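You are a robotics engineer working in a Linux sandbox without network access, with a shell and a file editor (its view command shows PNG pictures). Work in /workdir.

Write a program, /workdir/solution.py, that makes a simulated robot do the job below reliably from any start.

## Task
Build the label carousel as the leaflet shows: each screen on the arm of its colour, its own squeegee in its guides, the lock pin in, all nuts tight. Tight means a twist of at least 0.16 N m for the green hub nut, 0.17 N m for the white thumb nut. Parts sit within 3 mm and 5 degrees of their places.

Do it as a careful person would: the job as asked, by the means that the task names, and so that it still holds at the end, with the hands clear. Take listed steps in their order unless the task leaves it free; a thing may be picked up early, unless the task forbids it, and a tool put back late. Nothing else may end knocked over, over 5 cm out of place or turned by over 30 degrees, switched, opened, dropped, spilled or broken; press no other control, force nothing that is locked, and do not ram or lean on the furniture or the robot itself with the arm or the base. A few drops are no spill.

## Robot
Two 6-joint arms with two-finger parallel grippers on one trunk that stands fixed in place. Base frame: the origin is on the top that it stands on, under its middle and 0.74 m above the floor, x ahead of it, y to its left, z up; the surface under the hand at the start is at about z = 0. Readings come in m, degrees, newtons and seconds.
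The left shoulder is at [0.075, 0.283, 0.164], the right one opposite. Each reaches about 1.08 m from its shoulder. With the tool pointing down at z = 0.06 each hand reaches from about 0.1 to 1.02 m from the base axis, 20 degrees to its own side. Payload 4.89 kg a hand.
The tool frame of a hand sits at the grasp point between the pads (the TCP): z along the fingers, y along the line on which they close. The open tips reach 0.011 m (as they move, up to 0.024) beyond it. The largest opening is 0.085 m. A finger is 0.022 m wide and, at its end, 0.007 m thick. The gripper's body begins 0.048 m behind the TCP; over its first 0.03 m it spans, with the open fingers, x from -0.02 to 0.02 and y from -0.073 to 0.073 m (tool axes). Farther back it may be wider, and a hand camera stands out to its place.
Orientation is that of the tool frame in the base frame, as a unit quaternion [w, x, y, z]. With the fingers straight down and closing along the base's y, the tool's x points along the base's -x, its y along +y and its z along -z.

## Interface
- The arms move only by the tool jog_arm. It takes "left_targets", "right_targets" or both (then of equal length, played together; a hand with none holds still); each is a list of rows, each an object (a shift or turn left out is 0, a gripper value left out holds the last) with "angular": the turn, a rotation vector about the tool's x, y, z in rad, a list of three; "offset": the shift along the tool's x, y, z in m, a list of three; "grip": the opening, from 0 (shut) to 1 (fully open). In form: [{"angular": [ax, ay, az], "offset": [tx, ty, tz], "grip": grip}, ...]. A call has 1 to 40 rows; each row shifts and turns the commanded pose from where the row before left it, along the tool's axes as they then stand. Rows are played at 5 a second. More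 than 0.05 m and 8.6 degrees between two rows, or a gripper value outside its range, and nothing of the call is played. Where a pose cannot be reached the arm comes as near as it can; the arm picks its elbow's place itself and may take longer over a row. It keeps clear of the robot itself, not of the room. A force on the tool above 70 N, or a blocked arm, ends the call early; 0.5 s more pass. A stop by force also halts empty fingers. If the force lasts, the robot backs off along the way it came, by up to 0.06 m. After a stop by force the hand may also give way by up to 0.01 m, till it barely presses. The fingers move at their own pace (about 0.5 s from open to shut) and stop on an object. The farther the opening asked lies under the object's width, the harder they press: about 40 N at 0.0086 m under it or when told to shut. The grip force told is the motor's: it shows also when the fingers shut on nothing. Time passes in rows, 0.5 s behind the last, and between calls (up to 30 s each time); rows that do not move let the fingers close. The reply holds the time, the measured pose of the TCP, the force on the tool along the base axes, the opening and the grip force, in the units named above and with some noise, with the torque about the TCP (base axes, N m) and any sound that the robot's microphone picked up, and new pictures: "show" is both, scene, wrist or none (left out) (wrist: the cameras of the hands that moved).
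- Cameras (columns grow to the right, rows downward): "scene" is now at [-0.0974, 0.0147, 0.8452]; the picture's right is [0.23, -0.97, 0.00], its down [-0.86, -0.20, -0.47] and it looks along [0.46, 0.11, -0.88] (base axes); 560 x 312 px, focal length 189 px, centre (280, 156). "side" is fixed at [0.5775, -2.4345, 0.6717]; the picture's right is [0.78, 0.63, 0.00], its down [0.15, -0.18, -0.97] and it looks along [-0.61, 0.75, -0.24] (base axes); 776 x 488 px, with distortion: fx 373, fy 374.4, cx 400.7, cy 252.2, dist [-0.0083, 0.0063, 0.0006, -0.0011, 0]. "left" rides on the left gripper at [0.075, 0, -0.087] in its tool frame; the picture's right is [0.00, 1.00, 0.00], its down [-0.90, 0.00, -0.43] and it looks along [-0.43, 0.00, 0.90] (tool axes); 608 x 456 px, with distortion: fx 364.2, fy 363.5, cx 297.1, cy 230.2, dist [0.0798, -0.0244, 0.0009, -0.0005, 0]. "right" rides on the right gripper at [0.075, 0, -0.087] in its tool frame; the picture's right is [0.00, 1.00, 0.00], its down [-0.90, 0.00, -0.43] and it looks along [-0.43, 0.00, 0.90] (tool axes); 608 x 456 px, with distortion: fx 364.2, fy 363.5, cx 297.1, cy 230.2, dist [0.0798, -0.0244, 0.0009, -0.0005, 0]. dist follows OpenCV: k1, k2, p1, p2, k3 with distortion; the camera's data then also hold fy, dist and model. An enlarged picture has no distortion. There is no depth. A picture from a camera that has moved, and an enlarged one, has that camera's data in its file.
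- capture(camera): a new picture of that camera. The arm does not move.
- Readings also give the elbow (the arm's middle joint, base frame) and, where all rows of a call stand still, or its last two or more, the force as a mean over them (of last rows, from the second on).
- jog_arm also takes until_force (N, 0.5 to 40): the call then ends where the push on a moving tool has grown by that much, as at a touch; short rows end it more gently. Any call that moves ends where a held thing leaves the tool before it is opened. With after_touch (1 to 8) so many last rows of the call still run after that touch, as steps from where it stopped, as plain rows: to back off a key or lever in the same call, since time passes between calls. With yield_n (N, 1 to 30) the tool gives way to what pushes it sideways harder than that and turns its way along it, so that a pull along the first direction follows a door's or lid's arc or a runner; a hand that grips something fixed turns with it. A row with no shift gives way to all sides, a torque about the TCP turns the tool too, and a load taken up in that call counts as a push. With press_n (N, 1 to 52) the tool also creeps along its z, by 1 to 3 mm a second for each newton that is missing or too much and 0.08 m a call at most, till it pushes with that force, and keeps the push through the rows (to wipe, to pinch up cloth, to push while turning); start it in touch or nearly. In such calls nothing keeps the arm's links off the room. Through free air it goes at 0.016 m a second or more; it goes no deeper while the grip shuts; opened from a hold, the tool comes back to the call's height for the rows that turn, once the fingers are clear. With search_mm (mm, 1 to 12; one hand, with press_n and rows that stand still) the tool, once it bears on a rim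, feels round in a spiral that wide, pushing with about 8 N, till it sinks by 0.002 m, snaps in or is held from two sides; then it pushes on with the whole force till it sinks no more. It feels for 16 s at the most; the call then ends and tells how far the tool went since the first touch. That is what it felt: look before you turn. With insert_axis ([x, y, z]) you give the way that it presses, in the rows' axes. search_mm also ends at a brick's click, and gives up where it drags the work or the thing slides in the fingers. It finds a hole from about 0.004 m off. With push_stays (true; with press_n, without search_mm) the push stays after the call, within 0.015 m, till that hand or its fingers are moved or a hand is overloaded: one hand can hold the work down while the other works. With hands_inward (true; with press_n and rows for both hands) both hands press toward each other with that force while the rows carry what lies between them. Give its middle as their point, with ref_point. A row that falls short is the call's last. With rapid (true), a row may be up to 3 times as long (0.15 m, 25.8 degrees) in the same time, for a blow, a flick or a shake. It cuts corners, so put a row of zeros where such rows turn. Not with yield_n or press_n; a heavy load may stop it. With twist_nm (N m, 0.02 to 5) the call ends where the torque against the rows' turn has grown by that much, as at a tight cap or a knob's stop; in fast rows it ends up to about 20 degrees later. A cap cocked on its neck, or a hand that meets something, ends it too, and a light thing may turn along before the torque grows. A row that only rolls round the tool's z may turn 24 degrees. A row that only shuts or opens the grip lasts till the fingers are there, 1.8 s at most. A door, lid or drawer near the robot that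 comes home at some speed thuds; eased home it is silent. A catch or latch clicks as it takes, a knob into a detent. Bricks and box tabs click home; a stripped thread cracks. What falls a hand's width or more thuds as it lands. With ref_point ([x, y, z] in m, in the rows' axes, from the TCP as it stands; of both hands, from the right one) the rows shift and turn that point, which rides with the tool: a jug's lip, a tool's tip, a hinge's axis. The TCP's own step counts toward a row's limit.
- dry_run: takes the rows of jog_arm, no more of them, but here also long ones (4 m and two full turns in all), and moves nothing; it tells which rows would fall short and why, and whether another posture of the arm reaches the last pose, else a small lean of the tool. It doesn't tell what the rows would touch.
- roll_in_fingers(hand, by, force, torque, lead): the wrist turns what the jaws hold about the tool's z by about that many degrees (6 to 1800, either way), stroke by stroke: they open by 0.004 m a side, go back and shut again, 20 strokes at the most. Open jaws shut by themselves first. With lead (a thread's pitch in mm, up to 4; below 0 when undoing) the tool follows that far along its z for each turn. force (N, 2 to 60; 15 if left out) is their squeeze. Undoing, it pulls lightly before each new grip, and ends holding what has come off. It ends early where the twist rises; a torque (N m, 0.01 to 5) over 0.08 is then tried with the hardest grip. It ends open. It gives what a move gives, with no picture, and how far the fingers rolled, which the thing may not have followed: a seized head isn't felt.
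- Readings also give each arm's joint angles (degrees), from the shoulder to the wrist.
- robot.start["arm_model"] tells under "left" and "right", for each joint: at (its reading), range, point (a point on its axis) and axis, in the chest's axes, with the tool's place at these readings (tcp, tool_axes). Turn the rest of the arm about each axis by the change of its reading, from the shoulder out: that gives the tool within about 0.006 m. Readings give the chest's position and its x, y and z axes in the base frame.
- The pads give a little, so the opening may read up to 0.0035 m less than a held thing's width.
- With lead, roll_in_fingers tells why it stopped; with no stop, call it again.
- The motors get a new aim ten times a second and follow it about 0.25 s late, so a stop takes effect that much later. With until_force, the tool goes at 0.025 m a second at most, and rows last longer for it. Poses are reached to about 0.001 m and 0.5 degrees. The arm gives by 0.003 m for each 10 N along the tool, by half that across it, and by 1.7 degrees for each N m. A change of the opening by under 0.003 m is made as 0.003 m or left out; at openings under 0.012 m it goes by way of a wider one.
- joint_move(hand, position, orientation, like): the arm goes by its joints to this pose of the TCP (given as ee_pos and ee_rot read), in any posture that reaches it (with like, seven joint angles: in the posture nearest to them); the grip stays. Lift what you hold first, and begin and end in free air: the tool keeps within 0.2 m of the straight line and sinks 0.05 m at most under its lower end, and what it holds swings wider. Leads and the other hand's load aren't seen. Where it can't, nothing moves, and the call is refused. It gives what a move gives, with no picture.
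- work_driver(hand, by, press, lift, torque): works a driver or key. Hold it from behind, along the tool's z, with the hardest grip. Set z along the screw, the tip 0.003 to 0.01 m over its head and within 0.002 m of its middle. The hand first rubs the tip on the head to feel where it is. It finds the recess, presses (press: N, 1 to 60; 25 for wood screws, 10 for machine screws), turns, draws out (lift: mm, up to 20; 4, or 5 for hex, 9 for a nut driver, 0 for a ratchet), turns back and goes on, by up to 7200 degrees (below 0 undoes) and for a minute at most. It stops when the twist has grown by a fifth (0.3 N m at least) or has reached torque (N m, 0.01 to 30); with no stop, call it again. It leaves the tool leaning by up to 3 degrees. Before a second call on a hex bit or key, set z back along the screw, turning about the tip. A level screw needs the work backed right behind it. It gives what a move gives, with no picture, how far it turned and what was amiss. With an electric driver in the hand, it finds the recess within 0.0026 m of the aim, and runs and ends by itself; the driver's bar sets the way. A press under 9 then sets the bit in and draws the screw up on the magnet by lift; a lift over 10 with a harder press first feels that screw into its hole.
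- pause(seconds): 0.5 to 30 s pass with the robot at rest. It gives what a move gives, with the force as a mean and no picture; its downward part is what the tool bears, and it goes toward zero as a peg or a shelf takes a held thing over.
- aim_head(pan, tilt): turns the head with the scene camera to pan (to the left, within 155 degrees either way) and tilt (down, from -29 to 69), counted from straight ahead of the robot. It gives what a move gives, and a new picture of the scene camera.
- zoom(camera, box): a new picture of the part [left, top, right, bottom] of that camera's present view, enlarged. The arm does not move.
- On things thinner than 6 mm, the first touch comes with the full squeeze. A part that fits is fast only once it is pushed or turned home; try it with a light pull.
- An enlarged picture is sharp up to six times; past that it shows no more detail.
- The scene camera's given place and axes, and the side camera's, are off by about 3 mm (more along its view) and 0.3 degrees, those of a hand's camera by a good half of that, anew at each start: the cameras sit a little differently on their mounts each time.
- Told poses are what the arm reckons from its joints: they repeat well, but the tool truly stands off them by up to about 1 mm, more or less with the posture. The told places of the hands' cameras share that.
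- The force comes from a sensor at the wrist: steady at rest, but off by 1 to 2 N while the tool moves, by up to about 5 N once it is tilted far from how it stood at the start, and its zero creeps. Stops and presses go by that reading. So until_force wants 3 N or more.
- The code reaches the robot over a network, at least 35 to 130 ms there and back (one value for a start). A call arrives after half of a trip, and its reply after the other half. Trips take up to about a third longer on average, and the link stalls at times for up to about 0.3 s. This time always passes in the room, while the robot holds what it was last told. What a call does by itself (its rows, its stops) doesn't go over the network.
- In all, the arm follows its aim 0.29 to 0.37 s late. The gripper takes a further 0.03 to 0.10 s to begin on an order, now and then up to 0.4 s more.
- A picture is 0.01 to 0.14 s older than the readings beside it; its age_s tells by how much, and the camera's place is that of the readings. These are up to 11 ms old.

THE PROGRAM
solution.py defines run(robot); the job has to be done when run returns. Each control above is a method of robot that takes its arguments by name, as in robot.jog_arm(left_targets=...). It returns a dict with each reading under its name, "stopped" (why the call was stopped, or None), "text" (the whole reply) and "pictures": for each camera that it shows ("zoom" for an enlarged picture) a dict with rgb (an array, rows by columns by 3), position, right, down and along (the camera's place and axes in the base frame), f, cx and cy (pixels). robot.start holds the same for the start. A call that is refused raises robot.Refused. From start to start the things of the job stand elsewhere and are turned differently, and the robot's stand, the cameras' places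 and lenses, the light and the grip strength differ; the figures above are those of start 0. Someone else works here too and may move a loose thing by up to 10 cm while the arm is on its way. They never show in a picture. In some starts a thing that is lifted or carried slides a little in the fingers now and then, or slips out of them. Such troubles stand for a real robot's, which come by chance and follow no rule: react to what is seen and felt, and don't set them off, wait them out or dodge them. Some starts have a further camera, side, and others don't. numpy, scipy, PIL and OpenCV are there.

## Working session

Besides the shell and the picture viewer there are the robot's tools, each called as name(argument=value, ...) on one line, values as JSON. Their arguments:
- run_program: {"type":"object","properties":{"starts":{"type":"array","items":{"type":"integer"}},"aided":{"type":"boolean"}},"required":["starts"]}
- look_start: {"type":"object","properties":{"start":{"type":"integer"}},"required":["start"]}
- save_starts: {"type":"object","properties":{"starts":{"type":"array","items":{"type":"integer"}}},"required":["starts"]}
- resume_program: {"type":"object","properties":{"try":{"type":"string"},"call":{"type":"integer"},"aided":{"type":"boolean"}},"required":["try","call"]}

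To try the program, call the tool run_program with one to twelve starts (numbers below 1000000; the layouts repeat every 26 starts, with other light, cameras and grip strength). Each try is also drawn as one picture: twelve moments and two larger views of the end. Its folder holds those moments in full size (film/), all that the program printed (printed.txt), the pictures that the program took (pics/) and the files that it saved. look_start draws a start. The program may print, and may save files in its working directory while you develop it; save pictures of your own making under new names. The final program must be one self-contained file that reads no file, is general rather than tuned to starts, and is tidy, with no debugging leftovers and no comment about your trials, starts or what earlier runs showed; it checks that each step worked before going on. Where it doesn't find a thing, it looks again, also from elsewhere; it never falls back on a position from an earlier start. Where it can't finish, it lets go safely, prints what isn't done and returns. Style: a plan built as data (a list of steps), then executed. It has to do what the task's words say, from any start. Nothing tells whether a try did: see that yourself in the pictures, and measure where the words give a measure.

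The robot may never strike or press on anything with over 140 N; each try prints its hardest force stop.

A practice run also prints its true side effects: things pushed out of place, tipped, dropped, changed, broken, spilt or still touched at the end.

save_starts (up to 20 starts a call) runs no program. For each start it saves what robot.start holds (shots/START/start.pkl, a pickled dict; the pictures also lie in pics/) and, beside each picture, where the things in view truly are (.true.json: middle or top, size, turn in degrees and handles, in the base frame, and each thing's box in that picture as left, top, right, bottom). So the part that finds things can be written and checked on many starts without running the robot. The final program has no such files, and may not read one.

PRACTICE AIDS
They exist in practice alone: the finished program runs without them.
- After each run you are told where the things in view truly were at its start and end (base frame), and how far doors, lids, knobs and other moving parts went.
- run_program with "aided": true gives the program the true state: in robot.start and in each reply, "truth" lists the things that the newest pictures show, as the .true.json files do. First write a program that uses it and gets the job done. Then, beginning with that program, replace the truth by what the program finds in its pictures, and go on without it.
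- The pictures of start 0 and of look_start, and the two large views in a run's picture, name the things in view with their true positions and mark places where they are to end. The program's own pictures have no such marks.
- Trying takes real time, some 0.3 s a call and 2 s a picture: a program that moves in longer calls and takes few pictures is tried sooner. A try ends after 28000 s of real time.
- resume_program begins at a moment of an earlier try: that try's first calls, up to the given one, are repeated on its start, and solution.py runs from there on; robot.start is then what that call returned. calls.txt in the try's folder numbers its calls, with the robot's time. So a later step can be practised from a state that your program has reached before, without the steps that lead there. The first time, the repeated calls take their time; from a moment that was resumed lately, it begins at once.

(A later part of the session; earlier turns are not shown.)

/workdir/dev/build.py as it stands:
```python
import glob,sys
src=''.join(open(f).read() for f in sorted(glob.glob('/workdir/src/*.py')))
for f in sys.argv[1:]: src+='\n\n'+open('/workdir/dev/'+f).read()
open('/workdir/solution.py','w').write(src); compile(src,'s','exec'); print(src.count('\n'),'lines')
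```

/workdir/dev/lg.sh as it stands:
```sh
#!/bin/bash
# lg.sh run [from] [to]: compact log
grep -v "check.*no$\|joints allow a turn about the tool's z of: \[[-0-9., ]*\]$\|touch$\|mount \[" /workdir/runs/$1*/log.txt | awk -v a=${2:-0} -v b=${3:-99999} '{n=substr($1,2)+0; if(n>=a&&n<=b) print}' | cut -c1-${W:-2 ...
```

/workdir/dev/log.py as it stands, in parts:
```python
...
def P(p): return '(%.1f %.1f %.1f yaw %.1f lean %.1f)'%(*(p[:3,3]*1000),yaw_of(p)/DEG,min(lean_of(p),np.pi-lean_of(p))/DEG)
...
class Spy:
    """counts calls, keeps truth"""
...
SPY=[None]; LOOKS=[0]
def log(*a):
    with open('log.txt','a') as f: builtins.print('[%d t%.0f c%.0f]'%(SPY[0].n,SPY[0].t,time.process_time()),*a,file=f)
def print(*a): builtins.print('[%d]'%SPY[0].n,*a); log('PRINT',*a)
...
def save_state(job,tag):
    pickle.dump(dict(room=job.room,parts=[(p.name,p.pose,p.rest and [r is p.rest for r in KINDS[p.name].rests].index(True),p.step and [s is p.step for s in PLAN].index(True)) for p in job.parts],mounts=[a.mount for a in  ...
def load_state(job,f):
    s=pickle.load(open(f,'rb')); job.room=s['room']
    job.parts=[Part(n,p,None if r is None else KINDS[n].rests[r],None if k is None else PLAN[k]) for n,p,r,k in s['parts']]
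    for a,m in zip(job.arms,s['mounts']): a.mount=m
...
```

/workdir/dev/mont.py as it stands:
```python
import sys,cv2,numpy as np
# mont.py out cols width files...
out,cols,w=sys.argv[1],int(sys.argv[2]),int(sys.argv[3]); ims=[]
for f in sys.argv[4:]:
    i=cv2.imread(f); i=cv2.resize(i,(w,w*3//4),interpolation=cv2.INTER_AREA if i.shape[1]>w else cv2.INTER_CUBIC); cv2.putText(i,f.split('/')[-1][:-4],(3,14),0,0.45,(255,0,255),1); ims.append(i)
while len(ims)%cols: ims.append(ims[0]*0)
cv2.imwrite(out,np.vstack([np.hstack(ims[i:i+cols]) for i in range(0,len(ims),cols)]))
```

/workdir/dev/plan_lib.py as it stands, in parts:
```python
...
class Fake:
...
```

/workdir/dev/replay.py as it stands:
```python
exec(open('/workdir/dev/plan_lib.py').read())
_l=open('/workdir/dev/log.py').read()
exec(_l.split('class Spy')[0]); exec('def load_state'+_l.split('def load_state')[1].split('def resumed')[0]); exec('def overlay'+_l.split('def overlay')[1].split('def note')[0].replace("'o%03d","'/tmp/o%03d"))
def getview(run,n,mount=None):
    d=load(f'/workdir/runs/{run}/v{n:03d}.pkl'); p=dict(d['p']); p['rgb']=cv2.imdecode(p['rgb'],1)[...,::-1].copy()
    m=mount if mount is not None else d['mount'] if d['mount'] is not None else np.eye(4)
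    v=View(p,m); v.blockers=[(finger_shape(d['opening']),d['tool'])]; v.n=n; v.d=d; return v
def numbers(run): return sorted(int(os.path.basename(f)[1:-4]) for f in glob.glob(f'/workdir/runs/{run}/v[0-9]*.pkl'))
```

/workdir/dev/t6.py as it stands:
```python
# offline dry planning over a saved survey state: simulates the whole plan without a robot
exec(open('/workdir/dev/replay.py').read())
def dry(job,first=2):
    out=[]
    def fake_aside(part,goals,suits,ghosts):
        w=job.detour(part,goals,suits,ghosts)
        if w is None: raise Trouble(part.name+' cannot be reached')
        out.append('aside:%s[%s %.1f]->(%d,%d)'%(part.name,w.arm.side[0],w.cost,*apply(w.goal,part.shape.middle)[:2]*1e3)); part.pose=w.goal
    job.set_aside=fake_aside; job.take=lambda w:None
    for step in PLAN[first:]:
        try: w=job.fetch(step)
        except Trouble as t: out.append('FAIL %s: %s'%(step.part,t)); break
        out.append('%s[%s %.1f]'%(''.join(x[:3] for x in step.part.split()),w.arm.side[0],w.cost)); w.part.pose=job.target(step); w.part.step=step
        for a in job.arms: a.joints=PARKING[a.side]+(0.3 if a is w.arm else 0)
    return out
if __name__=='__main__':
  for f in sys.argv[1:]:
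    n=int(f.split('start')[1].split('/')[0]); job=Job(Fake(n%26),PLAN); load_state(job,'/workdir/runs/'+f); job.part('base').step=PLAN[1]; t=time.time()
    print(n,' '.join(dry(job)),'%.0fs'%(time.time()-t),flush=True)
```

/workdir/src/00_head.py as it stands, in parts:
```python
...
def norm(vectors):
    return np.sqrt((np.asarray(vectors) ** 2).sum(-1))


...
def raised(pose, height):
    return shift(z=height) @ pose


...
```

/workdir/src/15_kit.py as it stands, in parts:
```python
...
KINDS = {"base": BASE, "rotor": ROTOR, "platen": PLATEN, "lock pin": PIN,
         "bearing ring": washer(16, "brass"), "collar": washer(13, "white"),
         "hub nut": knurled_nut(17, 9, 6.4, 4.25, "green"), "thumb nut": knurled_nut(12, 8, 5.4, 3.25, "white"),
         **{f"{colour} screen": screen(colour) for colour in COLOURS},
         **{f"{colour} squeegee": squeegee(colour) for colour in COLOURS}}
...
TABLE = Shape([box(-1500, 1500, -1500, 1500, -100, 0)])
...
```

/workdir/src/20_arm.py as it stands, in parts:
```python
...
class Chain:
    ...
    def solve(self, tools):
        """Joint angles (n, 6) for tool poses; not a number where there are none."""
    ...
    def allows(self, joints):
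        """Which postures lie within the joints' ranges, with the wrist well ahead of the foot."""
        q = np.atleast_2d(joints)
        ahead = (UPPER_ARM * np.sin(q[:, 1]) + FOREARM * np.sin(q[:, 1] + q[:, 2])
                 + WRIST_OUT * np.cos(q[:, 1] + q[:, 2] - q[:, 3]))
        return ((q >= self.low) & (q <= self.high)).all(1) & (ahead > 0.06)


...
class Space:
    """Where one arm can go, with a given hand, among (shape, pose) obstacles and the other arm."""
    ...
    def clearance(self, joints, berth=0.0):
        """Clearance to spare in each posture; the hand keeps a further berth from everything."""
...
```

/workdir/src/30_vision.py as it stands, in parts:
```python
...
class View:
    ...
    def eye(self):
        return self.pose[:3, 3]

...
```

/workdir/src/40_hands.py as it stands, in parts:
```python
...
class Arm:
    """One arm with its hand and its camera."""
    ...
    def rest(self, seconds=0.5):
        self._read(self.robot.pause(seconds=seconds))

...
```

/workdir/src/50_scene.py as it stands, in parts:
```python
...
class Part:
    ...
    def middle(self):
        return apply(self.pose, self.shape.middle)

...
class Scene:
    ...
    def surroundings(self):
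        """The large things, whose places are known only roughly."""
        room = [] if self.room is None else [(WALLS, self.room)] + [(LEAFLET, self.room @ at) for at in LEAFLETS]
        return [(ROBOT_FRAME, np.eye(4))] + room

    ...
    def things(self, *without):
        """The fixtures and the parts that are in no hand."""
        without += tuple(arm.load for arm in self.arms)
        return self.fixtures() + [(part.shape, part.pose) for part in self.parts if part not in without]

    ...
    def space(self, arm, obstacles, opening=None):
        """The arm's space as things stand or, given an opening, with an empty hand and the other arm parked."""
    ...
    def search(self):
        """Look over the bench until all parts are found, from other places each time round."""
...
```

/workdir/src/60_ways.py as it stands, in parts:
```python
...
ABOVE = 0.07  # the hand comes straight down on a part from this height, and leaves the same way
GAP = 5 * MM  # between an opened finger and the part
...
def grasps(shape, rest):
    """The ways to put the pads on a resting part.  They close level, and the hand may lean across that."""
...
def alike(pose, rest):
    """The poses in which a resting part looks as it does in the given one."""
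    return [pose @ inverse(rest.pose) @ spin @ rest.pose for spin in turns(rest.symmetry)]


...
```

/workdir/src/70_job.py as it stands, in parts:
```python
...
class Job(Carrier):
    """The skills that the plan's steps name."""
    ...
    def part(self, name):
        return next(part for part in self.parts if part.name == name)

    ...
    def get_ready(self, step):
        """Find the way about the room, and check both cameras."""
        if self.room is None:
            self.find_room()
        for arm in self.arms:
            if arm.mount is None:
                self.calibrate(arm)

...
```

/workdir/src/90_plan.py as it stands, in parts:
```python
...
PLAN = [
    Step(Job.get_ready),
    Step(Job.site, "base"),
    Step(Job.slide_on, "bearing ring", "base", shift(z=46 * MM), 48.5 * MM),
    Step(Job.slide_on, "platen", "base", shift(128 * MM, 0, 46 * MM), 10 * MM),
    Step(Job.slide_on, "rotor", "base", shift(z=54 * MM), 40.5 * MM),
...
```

```bash
cd /workdir; dev/lg.sh 015 | grep -v " spin "
```

```text
[255 t580 c1]   lower off [0.4  0.51 4.06] F [-2.1 -1.6 14.5] M [0.04 0.08 0.03] open 0.0
[256 t582 c1]      > jog_arm {'press_n': 30} heard: snap
[256 t582 c1]   lower off [ 0.6   0.91 -0.84] F [-4.9 -5.3 30.4] M [-0.14  0.27  0.02] open 0.0
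[260 t586 c2]   placed lock pin score 0.80 n 78 (373.8 233.6 62.9 yaw -119.6 lean 0.4) target (374.4 234.0 62.0 yaw -179.4 lean 0.0)
[260 t586 c2] STATE 8
[260 t586 c5] WAY yellow screen right cost 0.09 pick (522.6 165.3 27.0 yaw -87.1 lean 0.1) place (336.6 259.1 88.8 yaw -179.4 lean 0.0)
[263 t594 c6]   check yellow screen (517.6 228.5 0.0 yaw -87.0 lean 0.1) score 0.97 n 364 col 0.27 OK
[273 t612 c6]   held score 0.95 n 309 change in tool [-0.08  0.89  0.4  -0.02 -0.11  0.16] opening 24.1
[273 t612 c7]   host rotor score 0.85 n 299 (399.7 259.3 54.0 yaw -179.9 lean 1.1) change [-0.05  0.48  0.17 -0.91  0.6  -0.44] 2 views
[276 t617 c7]   lower off [ 0.09  0.15 23.78] F [ 0.  -0.8 -0.8] M [ 0.11 -0.04  0.01] open 24.1
[278 t621 c7]   lower off [ 0.09  0.05 -0.42] F [-0.9 -0.4  2.6] M [ 0.15 -0.09  0.02] open 24.1
[281 t624 c7]   placed yellow screen score 0.92 n 330 (400.1 259.1 62.7 yaw -179.7 lean 1.6) target (399.7 259.3 62.0 yaw -179.9 lean 0.0)
[281 t624 c7] STATE 9
[281 t624 c12] WAY red screen right cost 0.13 pick (229.3 367.1 26.6 yaw -0.1 lean 0.1) place (399.8 196.3 88.8 yaw -89.9 lean 0.0)
[284 t637 c12]   check red screen (164.8 366.5 -0.4 yaw 0.1 lean 0.1) score 0.94 n 357 col 0.80 OK
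[294 t655 c13]   held score 0.97 n 315 change in tool [-0.12  0.69 -0.03  0.09 -0.13 -0.22] opening 24.1
[294 t655 c13]   host rotor score 0.85 n 267 (399.7 259.1 53.6 yaw -179.9 lean 1.3) change [-0.02  0.15 -0.31  0.05  0.32  0.01] 2 views
[296 t660 c13]   lower off [ 0.16 -0.15 -0.63] F [-0.2 -0.4  0.7] M [ 0.13 -0.03  0.02] open 24.1
[299 t664 c14]   placed red screen score 0.92 n 327 (400.2 259.5 66.0 yaw -89.6 lean 4.3) target (399.7 259.1 62.0 yaw -89.9 lean 0.0)
[299 t664 c14] STATE 10
[299 t664 c16] WAY blue screen right cost 0.26 pick (527.3 361.0 28.6 yaw -90.8 lean 12.0) place (460.4 259.3 90.6 yaw -179.9 lean 12.0)
[302 t670 c16]   check blue screen (525.9 299.8 -0.1 yaw 89.3 lean 0.1) score 0.96 n 360 col 0.15 OK
[311 t686 c17]   held score 0.96 n 191 change in tool [-0.14  0.18  0.29 -0.01  0.08 -0.05] opening 24.1
[311 t686 c18]   host rotor score 0.89 n 317 (400.3 259.5 54.0 yaw -179.6 lean 1.2) change [-0.61 -0.39  0.39 -0.09 -0.21  0.22] 2 views
[313 t692 c18]   lower off [-0.23  0.21 -0.05] F [-0.6 -0.8  4.2] M [-0.05  0.09  0.03] open 24.1
[316 t696 c19]   placed blue screen score 0.94 n 336 (399.8 259.4 66.1 yaw 0.6 lean 3.2) target (400.3 259.5 62.0 yaw 0.4 lean 0.0)
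[316 t696 c19] STATE 11
[316 t696 c20] WAY black screen right cost 0.20 pick (276.1 159.0 26.8 yaw -90.1 lean 0.0) place (399.9 322.5 88.8 yaw 90.4 lean 0.0)
[319 t703 c20]   check black screen (274.7 221.7 -0.2 yaw -90.0 lean 0.0) score 0.96 n 355 col 0.53 OK
[329 t724 c21]   held score 0.95 n 306 change in tool [-0.34 -0.08 -0.2  -0.03 -0.07  0.19] opening 24.1
[329 t724 c21]   host rotor score 0.91 n 243 (400.4 259.2 53.8 yaw -179.3 lean 1.0) change [-0.07  0.33 -0.25 -0.15 -0.41  0.37] 2 views
[331 t729 c21]   lower off [0.1  0.36 0.1 ] F [-0.7 -1.4  4.3] M [ 0.12 -0.05  0.  ] open 24.1
[334 t732 c22]   placed black screen score 0.91 n 325 (400.3 259.1 65.8 yaw 90.3 lean 2.8) target (400.4 259.2 62.0 yaw 90.7 lean 0.0)
[334 t732 c22] STATE 12
[334 t732 c28] WAY thumb nut right cost 0.00 pick (540.7 -113.0 28.3 yaw -165.0 lean 0.0) place (340.8 258.0 106.3 yaw -119.1 lean 0.0)
[337 t745 c28]   check thumb nut (539.5 -113.3 -0.0 yaw 15.0 lean 0.0) score 0.96 n 130 col 0.63 OK
[346 t760 c29]   held score 0.96 n 120 change in tool [0.26 0.08 0.14 0.01 0.35 0.  ] opening 23.5
[346 t760 c29]   host yellow screen score 0.89 n 414 (400.0 259.3 64.1 yaw -179.5 lean 2.1) change [ 0.71 -0.35  1.4   0.03  0.5  -0.43] 2 views
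[348 t764 c29]   lower off [-0.19  0.11  5.64] F [-0.7 -1.4  1.5] M [ 0.19 -0.12  0.01] open 23.5
[378 t875 c29]      > roll_in_fingers {'hand': 'right', 'by': 720, 'lead': 1.0, 'torque': 0.25} fingers rolled: 560.0 | strokes: 6 | stopped: the twist at the wrist rose to the torque asked for
[380 t877 c29]   placed thumb nut score 0.95 n 129 (340.1 260.8 78.4 yaw -179.5 lean 0.5) target (340.0 258.8 78.0 yaw -179.5 lean 0.0)
[380 t877 c29] STATE 13
[380 t877 c34] WAY thumb nut right cost 0.00 pick (185.1 196.6 28.3 yaw -120.0 lean 0.0) place (400.7 199.9 106.3 yaw -134.5 lean 0.0)
[383 t887 c34]   check thumb nut (183.8 196.4 -0.0 yaw 60.0 lean 0.0) score 0.96 n 130 col 0.67 OK
[392 t904 c35]   held score 0.96 n 119 change in tool [0.02 0.44 0.01 0.02 0.24 0.02] opening 22.8
[392 t904 c35]   host red screen score 0.83 n 416 (401.4 259.4 66.3 yaw -93.1 lean 3.5) change [ 0.46  1.26  0.37 -0.08 -0.81 -3.59] 2 views
[395 t909 c36]   lower off [0.5  0.07 5.68] F [ 0.1 -2.1  5.7] M [0.13 0.11 0.06] open 22.4
[425 t1021 c36]      > roll_in_fingers {'hand': 'right', 'by': 720, 'lead': 1.0, 'torque': 0.25} fingers rolled: 560.0 | strokes: 6 | stopped: the twist at the wrist rose to the torque asked for
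[427 t1023 c36]   placed thumb nut score 0.96 n 130 (399.8 199.4 77.8 yaw -93.1 lean 0.4) target (398.2 199.5 78.0 yaw -93.1 lean 0.0)
[427 t1023 c36] STATE 14
[427 t1023 c39] WAY thumb nut right cost 0.04 pick (439.6 60.2 28.3 yaw -75.0 lean 0.0) place (460.3 255.8 106.3 yaw -123.0 lean 0.0)
[430 t1032 c40]   check thumb nut (438.0 60.4 -0.0 yaw 105.0 lean 0.0) score 0.96 n 130 col 0.63 OK
[440 t1048 c40]   held score 0.96 n 121 change in tool [-0.28 -0.23  0.01 -0.01  0.37 -0.03] opening 24.1
[440 t1048 c41]   host blue screen score 0.91 n 602 (399.2 259.2 66.3 yaw 0.3 lean 3.3) change [-1.21  0.17  0.12 -1.05  0.22  3.28] 2 views
[443 t1054 c41]   lower off [0.93 0.36 5.59] F [-1.5  0.3  1.8] M [-0.08 -0.18  0.01] open 24.1
[473 t1166 c42]      > roll_in_fingers {'hand': 'right', 'by': 720, 'lead': 1.0, 'torque': 0.25} fingers rolled: 586.0 | strokes: 6 | stopped: the twist at the wrist rose to the torque asked for
[475 t1168 c42]   placed thumb nut score 0.96 n 130 (459.6 259.6 78.1 yaw 0.3 lean 0.3) target (459.2 259.5 78.0 yaw 0.3 lean 0.0)
[475 t1168 c42] STATE 15
[475 t1168 c43] WAY thumb nut right cost 0.27 pick (122.6 -57.6 28.3 yaw -75.0 lean 0.0) place (400.0 319.3 106.3 yaw -120.4 lean 0.0)
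[478 t1176 c44]   check thumb nut (121.5 -57.9 -0.0 yaw 105.0 lean 0.0) score 0.96 n 130 col 0.54 OK
[488 t1193 c44]   held score 0.97 n 122 change in tool [ 0.12  0.13  0.17  0.    0.33 -0.  ] opening 24.1
[488 t1193 c46]   host black screen score 0.87 n 505 (401.3 259.0 66.0 yaw 92.3 lean 3.3) change [-0.27 -1.8   0.17  0.16  0.52  2.68] 2 views
[491 t1199 c46]   lower off [-0.12  0.58  5.52] F [-0.6 -1.5  1.2] M [ 0.17 -0.1   0.01] open 24.1
[521 t1311 c46]      > roll_in_fingers {'hand': 'right', 'by': 720, 'lead': 1.0, 'torque': 0.25} fingers rolled: 612.0 | strokes: 6 | stopped: the twist at the wrist rose to the torque asked for
[523 t1313 c46]   placed thumb nut score 0.96 n 130 (400.3 319.3 78.1 yaw 92.3 lean 0.4) target (399.0 318.9 78.0 yaw 92.3 lean 0.0)
[523 t1313 c46] STATE 16
[523 t1313 c46] WAY yellow squeegee right cost 0.04 pick (516.9 -18.9 68.2 yaw -90.0 lean 0.0) place (241.6 250.8 127.2 yaw -87.1 lean 0.0)
[526 t1319 c47]   check yellow squeegee (516.6 -18.8 6.1 yaw 0.0 lean 0.0) score 0.97 n 103 col 0.30 OK
[536 t1336 c47]   held score 0.87 n 76 change in tool [ 0.18 -0.15 -0.3  -0.06  0.53 -0.19] opening 9.9
[536 t1336 c51]   host yellow screen score 0.68 n 385 (400.8 249.9 65.9 yaw 179.7 lean 2.2) change [ 1.46  8.89  1.86  0.09  0.11 -3.16] 2 views
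[538 t1344 c51]   lower off [-0.32  0.67 11.36] F [-0.9 -1.2  2.8] M [ 0.14 -0.1   0.01] open 9.9
[540 t1346 c51]   lower off [-0.32  1.07 10.96] F [-1.  -0.5  2.4] M [ 0.13 -0.13  0.05] open 9.9
[541 t1364 c51]      > jog_arm {'press_n': 8, 'search_mm': 3} the right tool went since the first touch: [-0.0015, 0.0015, -0.0028]
[542 t1365 c51]   lower off [-1.52  2.67  7.16] F [-0.7 -0.6  1.2] M [ 0.16 -0.1   0.  ] open 9.9
[544 t1368 c51]   lower off [-1.22  3.97  6.16] F [-1.4 -0.5  2.8] M [ 0.16 -0.19  0.01] open 9.9
[545 t1370 c51] PRINT slide_on yellow squeegee: the yellow squeegee does not go down
[550 t1380 c51]   check yellow squeegee (251.9 63.1 0.0 yaw -30.1 lean 0.0) score 0.96 n 120 col 0.34 OK
[550 t1380 c52] WAY yellow squeegee right cost 0.01 pick (251.9 63.1 62.2 yaw -120.1 lean 0.0) place (240.3 250.7 127.2 yaw -90.3 lean 0.0)
[553 t1384 c52]   check yellow squeegee (251.8 63.3 0.1 yaw -30.1 lean 0.0) score 0.96 n 108 col 0.34 OK
[561 t1398 c53]   held score 0.90 n 78 change in tool [ 0.41  0.5  -0.29  0.37  0.23  0.17] opening 9.9
[561 t1398 c53]   host yellow screen score 0.91 n 269 (400.3 258.9 64.8 yaw -178.9 lean 1.8) change [ 0.6  -9.01 -1.    0.12 -0.41  1.36] 1 views
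[564 t1404 c53]   lower off [ 0.1   0.06 14.01] F [-1.3 -0.9 -0.4] M [ 0.13 -0.18 -0.01] open 9.9
[566 t1406 c53]   lower off [0.4  0.16 2.01] F [-1.4 -0.4  0.5] M [ 0.05 -0.2   0.  ] open 9.9
[569 t1409 c53]   placed yellow squeegee score 0.99 n 117 (241.9 255.5 64.8 yaw 1.3 lean 1.5) target (239.8 255.9 63.0 yaw -178.9 lean 0.0)
[569 t1409 c53] STATE 17
[569 t1409 c54] WAY red squeegee right cost 0.05 pick (448.9 -18.9 68.2 yaw -90.0 lean 0.0) place (403.5 99.0 127.2 yaw -178.9 lean 0.0)
[572 t1415 c54]   check red squeegee (448.7 -19.0 6.0 yaw -0.0 lean 0.0) score 0.97 n 104 col 0.44 OK
[579 t1429 c54]   held score 0.83 n 70 change in tool [ 0.16  0.09 -0.5  -0.04  0.44 -0.1 ] opening 9.9
[579 t1429 c56]   host red screen score 0.76 n 177 (400.6 260.3 67.0 yaw -90.1 lean 3.4) change [-0.85  0.23  0.61 -0.07 -0.03 -1.24] 1 views
[582 t1436 c56]   lower off [0.08 0.32 2.12] F [-1.2 -1.2  0.4] M [ 0.16 -0.17  0.01] open 9.9
[585 t1440 c56]   placed red squeegee score 0.94 n 145 (398.8 99.4 65.8 yaw -90.1 lean 1.7) target (400.2 99.8 63.0 yaw -90.1 lean 0.0)
[585 t1440 c56] STATE 18
[585 t1440 c56] WAY blue squeegee right cost 0.06 pick (550.9 -18.9 68.2 yaw -90.0 lean 0.0) place (560.1 259.6 127.2 yaw -90.1 lean 0.0)
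[588 t1446 c57]   check blue squeegee (550.8 -18.6 6.0 yaw 0.1 lean 0.0) score 0.97 n 104 col 0.58 OK
[595 t1459 c57]   held score 0.94 n 80 change in tool [ 0.15  0.26 -0.4   0.03  0.3   0.08] opening 9.9
[595 t1459 c59]   host blue screen score 0.79 n 201 (398.8 258.4 66.8 yaw 2.8 lean 3.2) change [-0.77 -1.44  0.43 -0.05 -0.07  2.85] 1 views
[598 t1466 c59]   lower off [-0.01  0.07  1.23] F [-0.2 -1.5  0.7] M [ 0.2  -0.04  0.01] open 9.9
[601 t1470 c59]   placed blue squeegee score 0.94 n 146 (560.5 264.0 66.1 yaw 2.6 lean 2.2) target (559.1 266.1 63.0 yaw 2.8 lean 0.0)
[601 t1470 c59] STATE 19
[601 t1470 c59] WAY black squeegee left cost 0.48 pick (482.9 -16.6 70.0 yaw 90.0 lean 12.0) place (391.0 418.8 129.0 yaw -177.9 lean 12.0)
[605 t1484 c60]   check black squeegee (483.8 -18.9 6.1 yaw 179.8 lean 0.0) score 0.94 n 130 col 0.68 OK
[612 t1498 c60]   held score 0.81 n 71 change in tool [ 0.18  0.28 -0.65  0.01  0.06  0.14] opening 9.9
[612 t1498 c61]   host black screen score 0.63 n 201 (399.3 259.4 67.8 yaw 91.1 lean 3.4) change [ 0.84 -0.17  1.84  0.23  0.09 -0.97] 1 views
[615 t1505 c61]   lower off [ 0.68  0.1  13.86] F [ 0.1 -0.6 -0.3] M [ 0.08 -0.06  0.07] open 9.9
[617 t1508 c61]   lower off [-0.22  0.1   1.86] F [ 0.3 -0.9  0.1] M [0.12 0.03 0.08] open 9.9
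[620 t1511 c62]   placed black squeegee score 0.96 n 145 (395.9 420.1 65.5 yaw -88.9 lean 0.5) target (396.2 419.9 63.0 yaw 91.1 lean 0.0)
[620 t1511 c62] STATE end
```

```bash
cd /workdir
cd runs/015_start0 && python3 /workdir/dev/mont.py /tmp/m.png 3 500 o273_host.jpg o392_host.jpg o536_host.jpg o561_host.jpg o620_placed.jpg o260_placed.jpg && python3 -c "
from PIL import Image
im=Image.open('film.png'); im.crop((0,600,1280,1000)).save('/tmp/e.png')"
```

```text
(no output)
```

View /tmp/m.png

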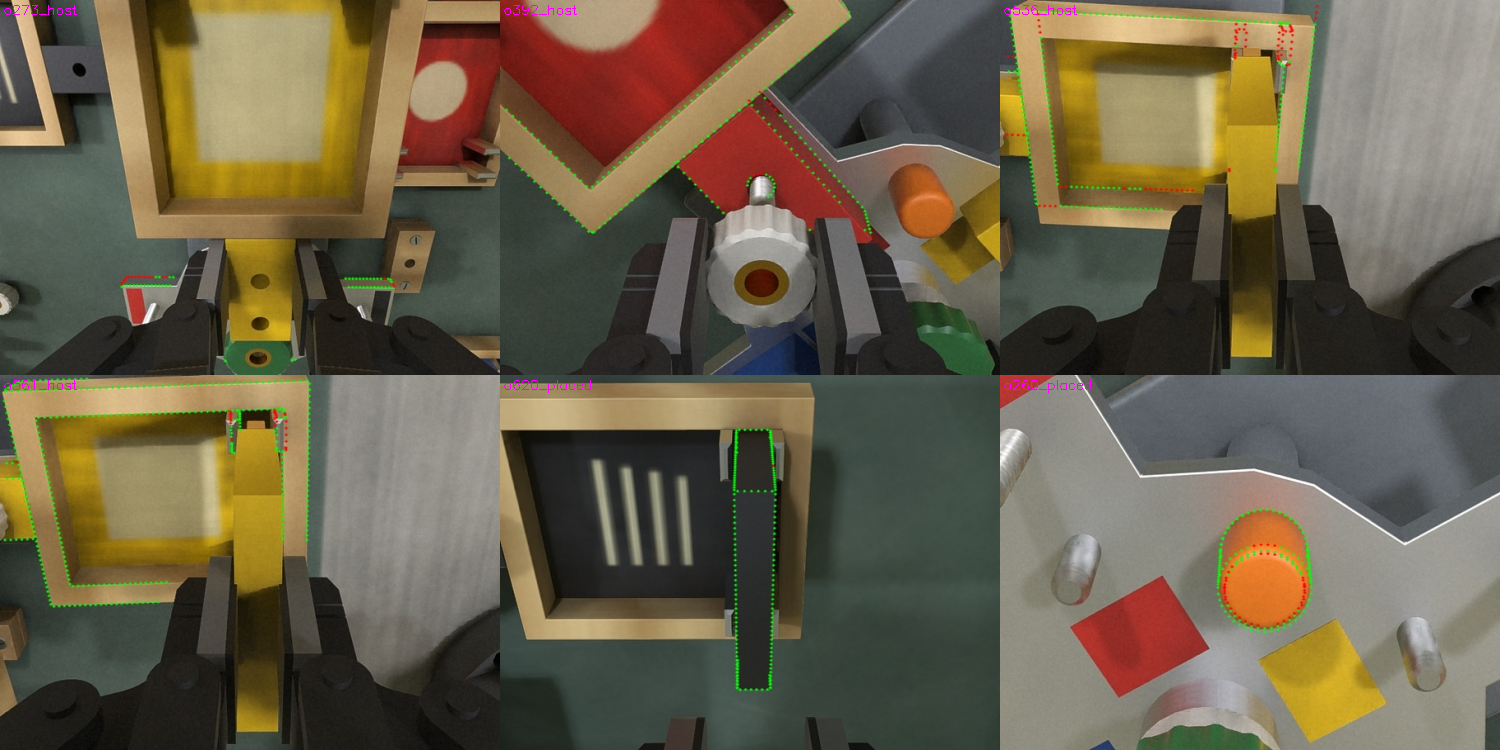

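```bash
cd /workdir && cat > dev/t7.py <<'E'
exec(open('/workdir/dev/t6.py').read().split("if __name__")[0])
def culprit(job,arm,tool,opening,obst):
    q=arm.chain.solve(tool)
    if not np.isfinite(q).all(): return 'noIK'
    if not arm.chain.allows(q)[0]: return 'range'
    out=[]
    for sh,po in job.surroundings()+obst+[(TABLE,np.eye(4))]:
        sp=job.space(arm,[],opening); sp.obstacles=Space(arm.chain,sp.hand,[(sh,po)],sp.other_arm).obstacles; sp.other_arm=(sp.other_arm[0]+5,sp.other_arm[1])
        c=sp.clearance(q)[0]
        if c<=0: out.append('%s%.0f'%(([k for k in KINDS if KINDS[k].shape is sh]+[k for k in ('WALLS','LEAFLET','ROBOT_FRAME','TABLE') if globals()[k] is sh]+['fix'])[0],c*1e3))
    sp=job.space(arm,[],opening); sp.obstacles=[]; c=sp.clearance(q)[0]
    if c<=0: out.append('arms%.0f'%(c*1e3))
    return '+'.join(out) or 'ok'
def why(job,part,poses=None):
    for arm in job.arms:
        for g in grasps(part.shape,part.rest):
            r=[(culprit(job,arm,p@g.tool,g.width+2*GAP,job.things(part)),culprit(job,arm,raised(p@g.tool,ABOVE),g.width+2*GAP,job.things(part))) for p in (poses or alike(part.pose,part.rest))[::3 if not part.rest.symmetry else 1]]
            print('  ',arm.side,P(part.pose@g.tool),'; '.join(a+'/'+b for a,b in r)[:230])
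def getjob(f):
    n=int(f.split('start')[1].split('/')[0]); job=Job(Fake(n%26),PLAN); load_state(job,'/workdir/runs/'+f); job.part('base').step=PLAN[1]; return job
if __name__=='__main__':
    job=getjob(sys.argv[1]); print('room',P(job.room)); part=job.part(sys.argv[2]); print(part.middle*1e3,[(p.name,(p.middle[:2]*1e3).round().tolist()) for p in job.parts if norm(p.middle-part.middle)<0.15]); why(job,part)
E
python3 dev/t7.py 010_start2/state_0.pkl "lock pin"; python3 dev/t7.py 010_start17/state_0.pkl "lock pin" | head -14;  python3 dev/t7.py 010_start18/state_0.pkl "bearing ring"; python3 dev/t7.py 010_start19/state_0.pkl platen
```

```text
room (498.1 180.7 0.0 yaw -0.4 lean 0.0)
[436.48 564.92   7.02] [('hub nut', [470.0, 483.0]), ('blue screen', [534.0, 598.0]), ('lock pin', [436.0, 565.0]), ('rotor', [378.0, 700.0])]
   right (437.3 588.8 24.6 yaw 88.0 lean 54.0) noIK/noIK
   right (437.3 587.2 26.4 yaw 88.0 lean 45.0) noIK/noIK
   right (437.1 582.8 28.1 yaw 88.0 lean 24.0) noIK/noIK
   right (436.9 577.9 25.7 yaw 88.0 lean 0.0) noIK/noIK
   right (436.8 573.0 28.1 yaw 88.0 lean 24.0) noIK/noIK
   right (436.6 568.6 26.4 yaw 88.0 lean 45.0) range/range
   right (436.6 567.0 24.6 yaw 88.0 lean 54.0) fix-9+black squeegee-9+yellow squeegee-11+blue squeegee-2/ok
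   right (436.6 567.0 24.6 yaw -92.0 lean 54.0) fix-9+black squeegee-9+yellow squeegee-11+blue squeegee-2+base-18+TABLE-12/ok
   right (436.6 568.6 26.4 yaw -92.0 lean 45.0) range/range
   right (436.8 573.0 28.1 yaw -92.0 lean 24.0) noIK/noIK
   right (436.9 577.9 25.7 yaw -92.0 lean 0.0) noIK/noIK
   right (437.1 582.8 28.1 yaw -92.0 lean 24.0) noIK/noIK
   right (437.3 587.2 26.4 yaw -92.0 lean 45.0) noIK/noIK
   right (437.3 588.8 24.6 yaw -92.0 lean 54.0) noIK/noIK
   left (437.3 588.8 24.6 yaw 88.0 lean 54.0) WALLS-58+fix-9+rotor-24+TABLE-12/WALLS-58
   left (437.3 587.2 26.4 yaw 88.0 lean 45.0) WALLS-26+fix-9+rotor-22/WALLS-26
   left (437.1 582.8 28.1 yaw 88.0 lean 24.0) fix-10/ok
   left (436.9 577.9 25.7 yaw 88.0 lean 0.0) fix-10/ok
   left (436.8 573.0 28.1 yaw 88.0 lean 24.0) fix-10/ok
   left (436.6 568.6 26.4 yaw 88.0 lean 45.0) fix-9/ok
   left (436.6 567.0 24.6 yaw 88.0 lean 54.0) fix-9/ok
   left (436.6 567.0 24.6 yaw -92.0 lean 54.0) fix-9+base-18+TABLE-12/ok
   left (436.6 568.6 26.4 yaw -92.0 lean 45.0) fix-9/ok
   left (436.8 573.0 28.1 yaw -92.0 lean 24.0) fix-10/ok
   left (436.9 577.9 25.7 yaw -92.0 lean 0.0) fix-10/ok
   left (437.1 582.8 28.1 yaw -92.0 lean 24.0) fix-10/ok
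   left (437.3 587.2 26.4 yaw -92.0 lean 45.0) WALLS-26+fix-9/WALLS-26
   left (437.3 588.8 24.6 yaw -92.0 lean 54.0) WALLS-58+fix-9+rotor-2/WALLS-58
room (451.3 131.1 0.0 yaw 0.0 lean 0.0)
[401.26 515.82   7.01] [('blue screen', [490.0, 478.0]), ('rotor', [349.0, 636.0]), ('lock pin', [401.0, 516.0])]
   right (379.2 524.9 24.6 yaw 157.6 lean 54.0) noIK/noIK
   right (380.6 524.3 26.4 yaw 157.6 lean 45.0) noIK/noIK
   right (384.7 522.7 28.1 yaw 157.6 lean 24.0) noIK/noIK
   right (389.2 520.8 25.7 yaw 157.6 lean 0.0) noIK/noIK
   right (393.8 518.9 28.1 yaw 157.6 lean 24.0) noIK/noIK
   right (397.9 517.2 26.4 yaw 157.6 lean 45.0) noIK/noIK
   right (399.3 516.6 24.6 yaw 157.6 lean 54.0) noIK/noIK
   right (399.3 516.6 24.6 yaw -22.4 lean 54.0) noIK/noIK
   right (397.9 517.2 26.4 yaw -22.4 lean 45.0) noIK/noIK
   right (393.8 518.9 28.1 yaw -22.4 lean 24.0) noIK/noIK
   right (389.2 520.8 25.7 yaw -22.4 lean 0.0) noIK/noIK
   right (384.7 522.7 28.1 yaw -22.4 lean 24.0) noIK/noIK
room (499.7 280.5 0.0 yaw -0.1 lean 0.0)
[654.03 349.44   3.94] [('blue squeegee', [551.0, 280.0]), ('bearing ring', [654.0, 349.0]), ('hub nut', [618.0, 228.0])]
   right (649.5 349.4 27.1 yaw -180.0 lean 24.0) LEAFLET-33/range; LEAFLET-28+blue squeegee-0/LEAFLET-11; LEAFLET-19+LEAFLET-22/LEAFLET-15; noIK/noIK; noIK/noIK; noIK/noIK; noIK/noIK; noIK/noIK
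   right (651.9 349.4 26.5 yaw -180.0 lean 12.0) noIK/noIK; range/noIK; noIK/noIK; noIK/noIK; noIK/noIK; noIK/noIK; noIK/noIK; noIK/noIK
   right (654.0 349.4 24.7 yaw -180.0 lean 0.0) noIK/noIK; noIK/noIK; noIK/noIK; noIK/noIK; noIK/noIK; noIK/noIK; noIK/noIK; noIK/noIK
   right (656.2 349.4 26.5 yaw 180.0 lean 12.0) noIK/noIK; noIK/noIK; noIK/noIK; noIK/noIK; noIK/noIK; range/noIK; noIK/noIK; noIK/noIK
   right (658.6 349.4 27.1 yaw 180.0 lean 24.0) noIK/noIK; noIK/noIK; noIK/noIK; noIK/noIK; LEAFLET-33/range; range/range; LEAFLET-14+LEAFLET-22/LEAFLET-15; noIK/noIK
   left (649.5 349.4 27.1 yaw -180.0 lean 24.0) LEAFLET-33/LEAFLET-27; LEAFLET-28+blue squeegee-0/LEAFLET-11; LEAFLET-19/LEAFLET-15; LEAFLET-42/LEAFLET-40; range/range; LEAFLET-75/LEAFLET-66; LEAFLET-60/LEAFLET-43; LEAFLET-54/LEAFLET-26
   left (651.9 349.4 26.5 yaw -180.0 lean 12.0) LEAFLET-37/LEAFLET-28; LEAFLET-29/LEAFLET-10; LEAFLET-28/LEAFLET-14; LEAFLET-52/LEAFLET-41; range/range; LEAFLET-81/LEAFLET-55; LEAFLET-46/LEAFLET-39; LEAFLET-55/LEAFLET-34
   left (654.0 349.4 24.7 yaw -180.0 lean 0.0) LEAFLET-40/LEAFLET-26; LEAFLET-41/LEAFLET-21; LEAFLET-36/LEAFLET-25; LEAFLET-56/LEAFLET-39; range/range; LEAFLET-63/LEAFLET-40; LEAFLET-36/LEAFLET-25; LEAFLET-56/LEAFLET-39
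   left (656.2 349.4 26.5 yaw 180.0 lean 12.0) LEAFLET-49/LEAFLET-29; LEAFLET-55/LEAFLET-30; LEAFLET-46/LEAFLET-39; LEAFLET-55/LEAFLET-34; range/range; LEAFLET-47/LEAFLET-22; LEAFLET-20/LEAFLET-14; LEAFLET-52/LEAFLET-41
   left (658.6 349.4 27.1 yaw 180.0 lean 24.0) WALLS-10+LEAFLET-60/WALLS-10+LEAFLET-48; LEAFLET-70/LEAFLET-44; LEAFLET-60/LEAFLET-43; LEAFLET-54/LEAFLET-26; range/range; LEAFLET-33/LEAFLET-11; LEAFLET-14/LEAFLET-15; LEAFLET-42/LEAFLET-40
room (500.3 280.8 0.0 yaw -0.2 lean 0.0)
[137.68 578.02   6.17] [('platen', [138.0, 578.0]), ('thumb nut', [188.0, 479.0]), ('red screen', [156.0, 713.0])]
   right (142.3 576.8 24.5 yaw -15.2 lean 36.0) noIK/noIK; noIK/noIK
   right (140.6 577.2 24.6 yaw -15.2 lean 24.0) noIK/noIK; noIK/noIK
   right (139.0 577.7 23.6 yaw -15.2 lean 12.0) noIK/noIK; noIK/noIK
   right (137.7 578.0 21.8 yaw -15.2 lean 0.1) noIK/noIK; noIK/noIK
   right (136.4 578.4 23.6 yaw -15.2 lean 12.0) noIK/noIK; noIK/noIK
   right (134.7 578.8 24.6 yaw -15.2 lean 24.0) noIK/noIK; noIK/noIK
   right (133.0 579.3 24.5 yaw -15.2 lean 36.0) noIK/noIK; noIK/noIK
   left (142.3 576.8 24.5 yaw -15.2 lean 36.0) range/ok; range/ROBOT_FRAME-46+WALLS-46+LEAFLET-46+LEAFLET-46+fix-46+fix-46+fix-46+fix-46+fix-46+fix-46+red squeegee-46+black squeegee-46+yellow squeegee-46+blue squeegee-46+base-46+lock pin-46+thumb nut-46+thumb nut-46+thumb nut-
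   left (140.6 577.2 24.6 yaw -15.2 lean 24.0) range/ok; range/ROBOT_FRAME-49+WALLS-49+LEAFLET-49+LEAFLET-49+fix-49+fix-49+fix-49+fix-49+fix-49+fix-49+red squeegee-49+black squeegee-49+yellow squeegee-49+blue squeegee-49+base-49+lock pin-49+thumb nut-49+thumb nut-49+thumb nut-
   left (139.0 577.7 23.6 yaw -15.2 lean 12.0) range/ok; range/ROBOT_FRAME-41+WALLS-41+LEAFLET-41+LEAFLET-41+fix-41+fix-41+fix-41+fix-41+fix-41+fix-41+red squeegee-41+black squeegee-41+yellow squeegee-41+blue squeegee-41+base-41+lock pin-41+thumb nut-41+thumb nut-41+thumb nut-
   left (137.7 578.0 21.8 yaw -15.2 lean 0.1) range/ROBOT_FRAME-20+WALLS-20+LEAFLET-20+LEAFLET-20+fix-20+fix-20+fix-20+fix-20+fix-20+fix-20+red squeegee-20+black squeegee-20+yellow squeegee-20+blue squeegee-20+base-20+lock pin-20+thumb nut-20+thumb nut-20+thumb nut-20+bearing
   left (136.4 578.4 23.6 yaw -15.2 lean 12.0) range/ROBOT_FRAME-41+WALLS-41+LEAFLET-41+LEAFLET-41+fix-41+fix-41+fix-41+fix-41+fix-41+fix-41+red squeegee-41+black squeegee-41+yellow squeegee-41+blue squeegee-41+base-41+lock pin-41+thumb nut-41+thumb nut-41+thumb nut-41+bearing
   left (134.7 578.8 24.6 yaw -15.2 lean 24.0) range/ROBOT_FRAME-49+WALLS-49+LEAFLET-49+LEAFLET-49+fix-49+fix-49+fix-49+fix-49+fix-49+fix-49+red squeegee-49+black squeegee-49+yellow squeegee-49+blue squeegee-49+base-49+lock pin-49+thumb nut-49+thumb nut-49+thumb nut-49+bearing
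   left (133.0 579.3 24.5 yaw -15.2 lean 36.0) range/ROBOT_FRAME-46+WALLS-46+LEAFLET-46+LEAFLET-46+fix-46+fix-46+fix-46+fix-46+fix-46+fix-46+red squeegee-46+black squeegee-46+yellow squeegee-46+blue squeegee-46+base-46+lock pin-46+thumb nut-46+thumb nut-46+thumb nut-46+bearing
```

```bash
cd /workdir && cat > dev/r2.py <<'E'
def run(robot):
    robot=SPY[0]=Spy(robot)
    job=Job(robot,PLAN)
    try:
        job.get_ready(None); job.search()
    except Exception: print(traceback.format_exc())
    save_state(job,0)
E
python3 dev/build.py log.py r2.py
```

```text
1782 lines
```

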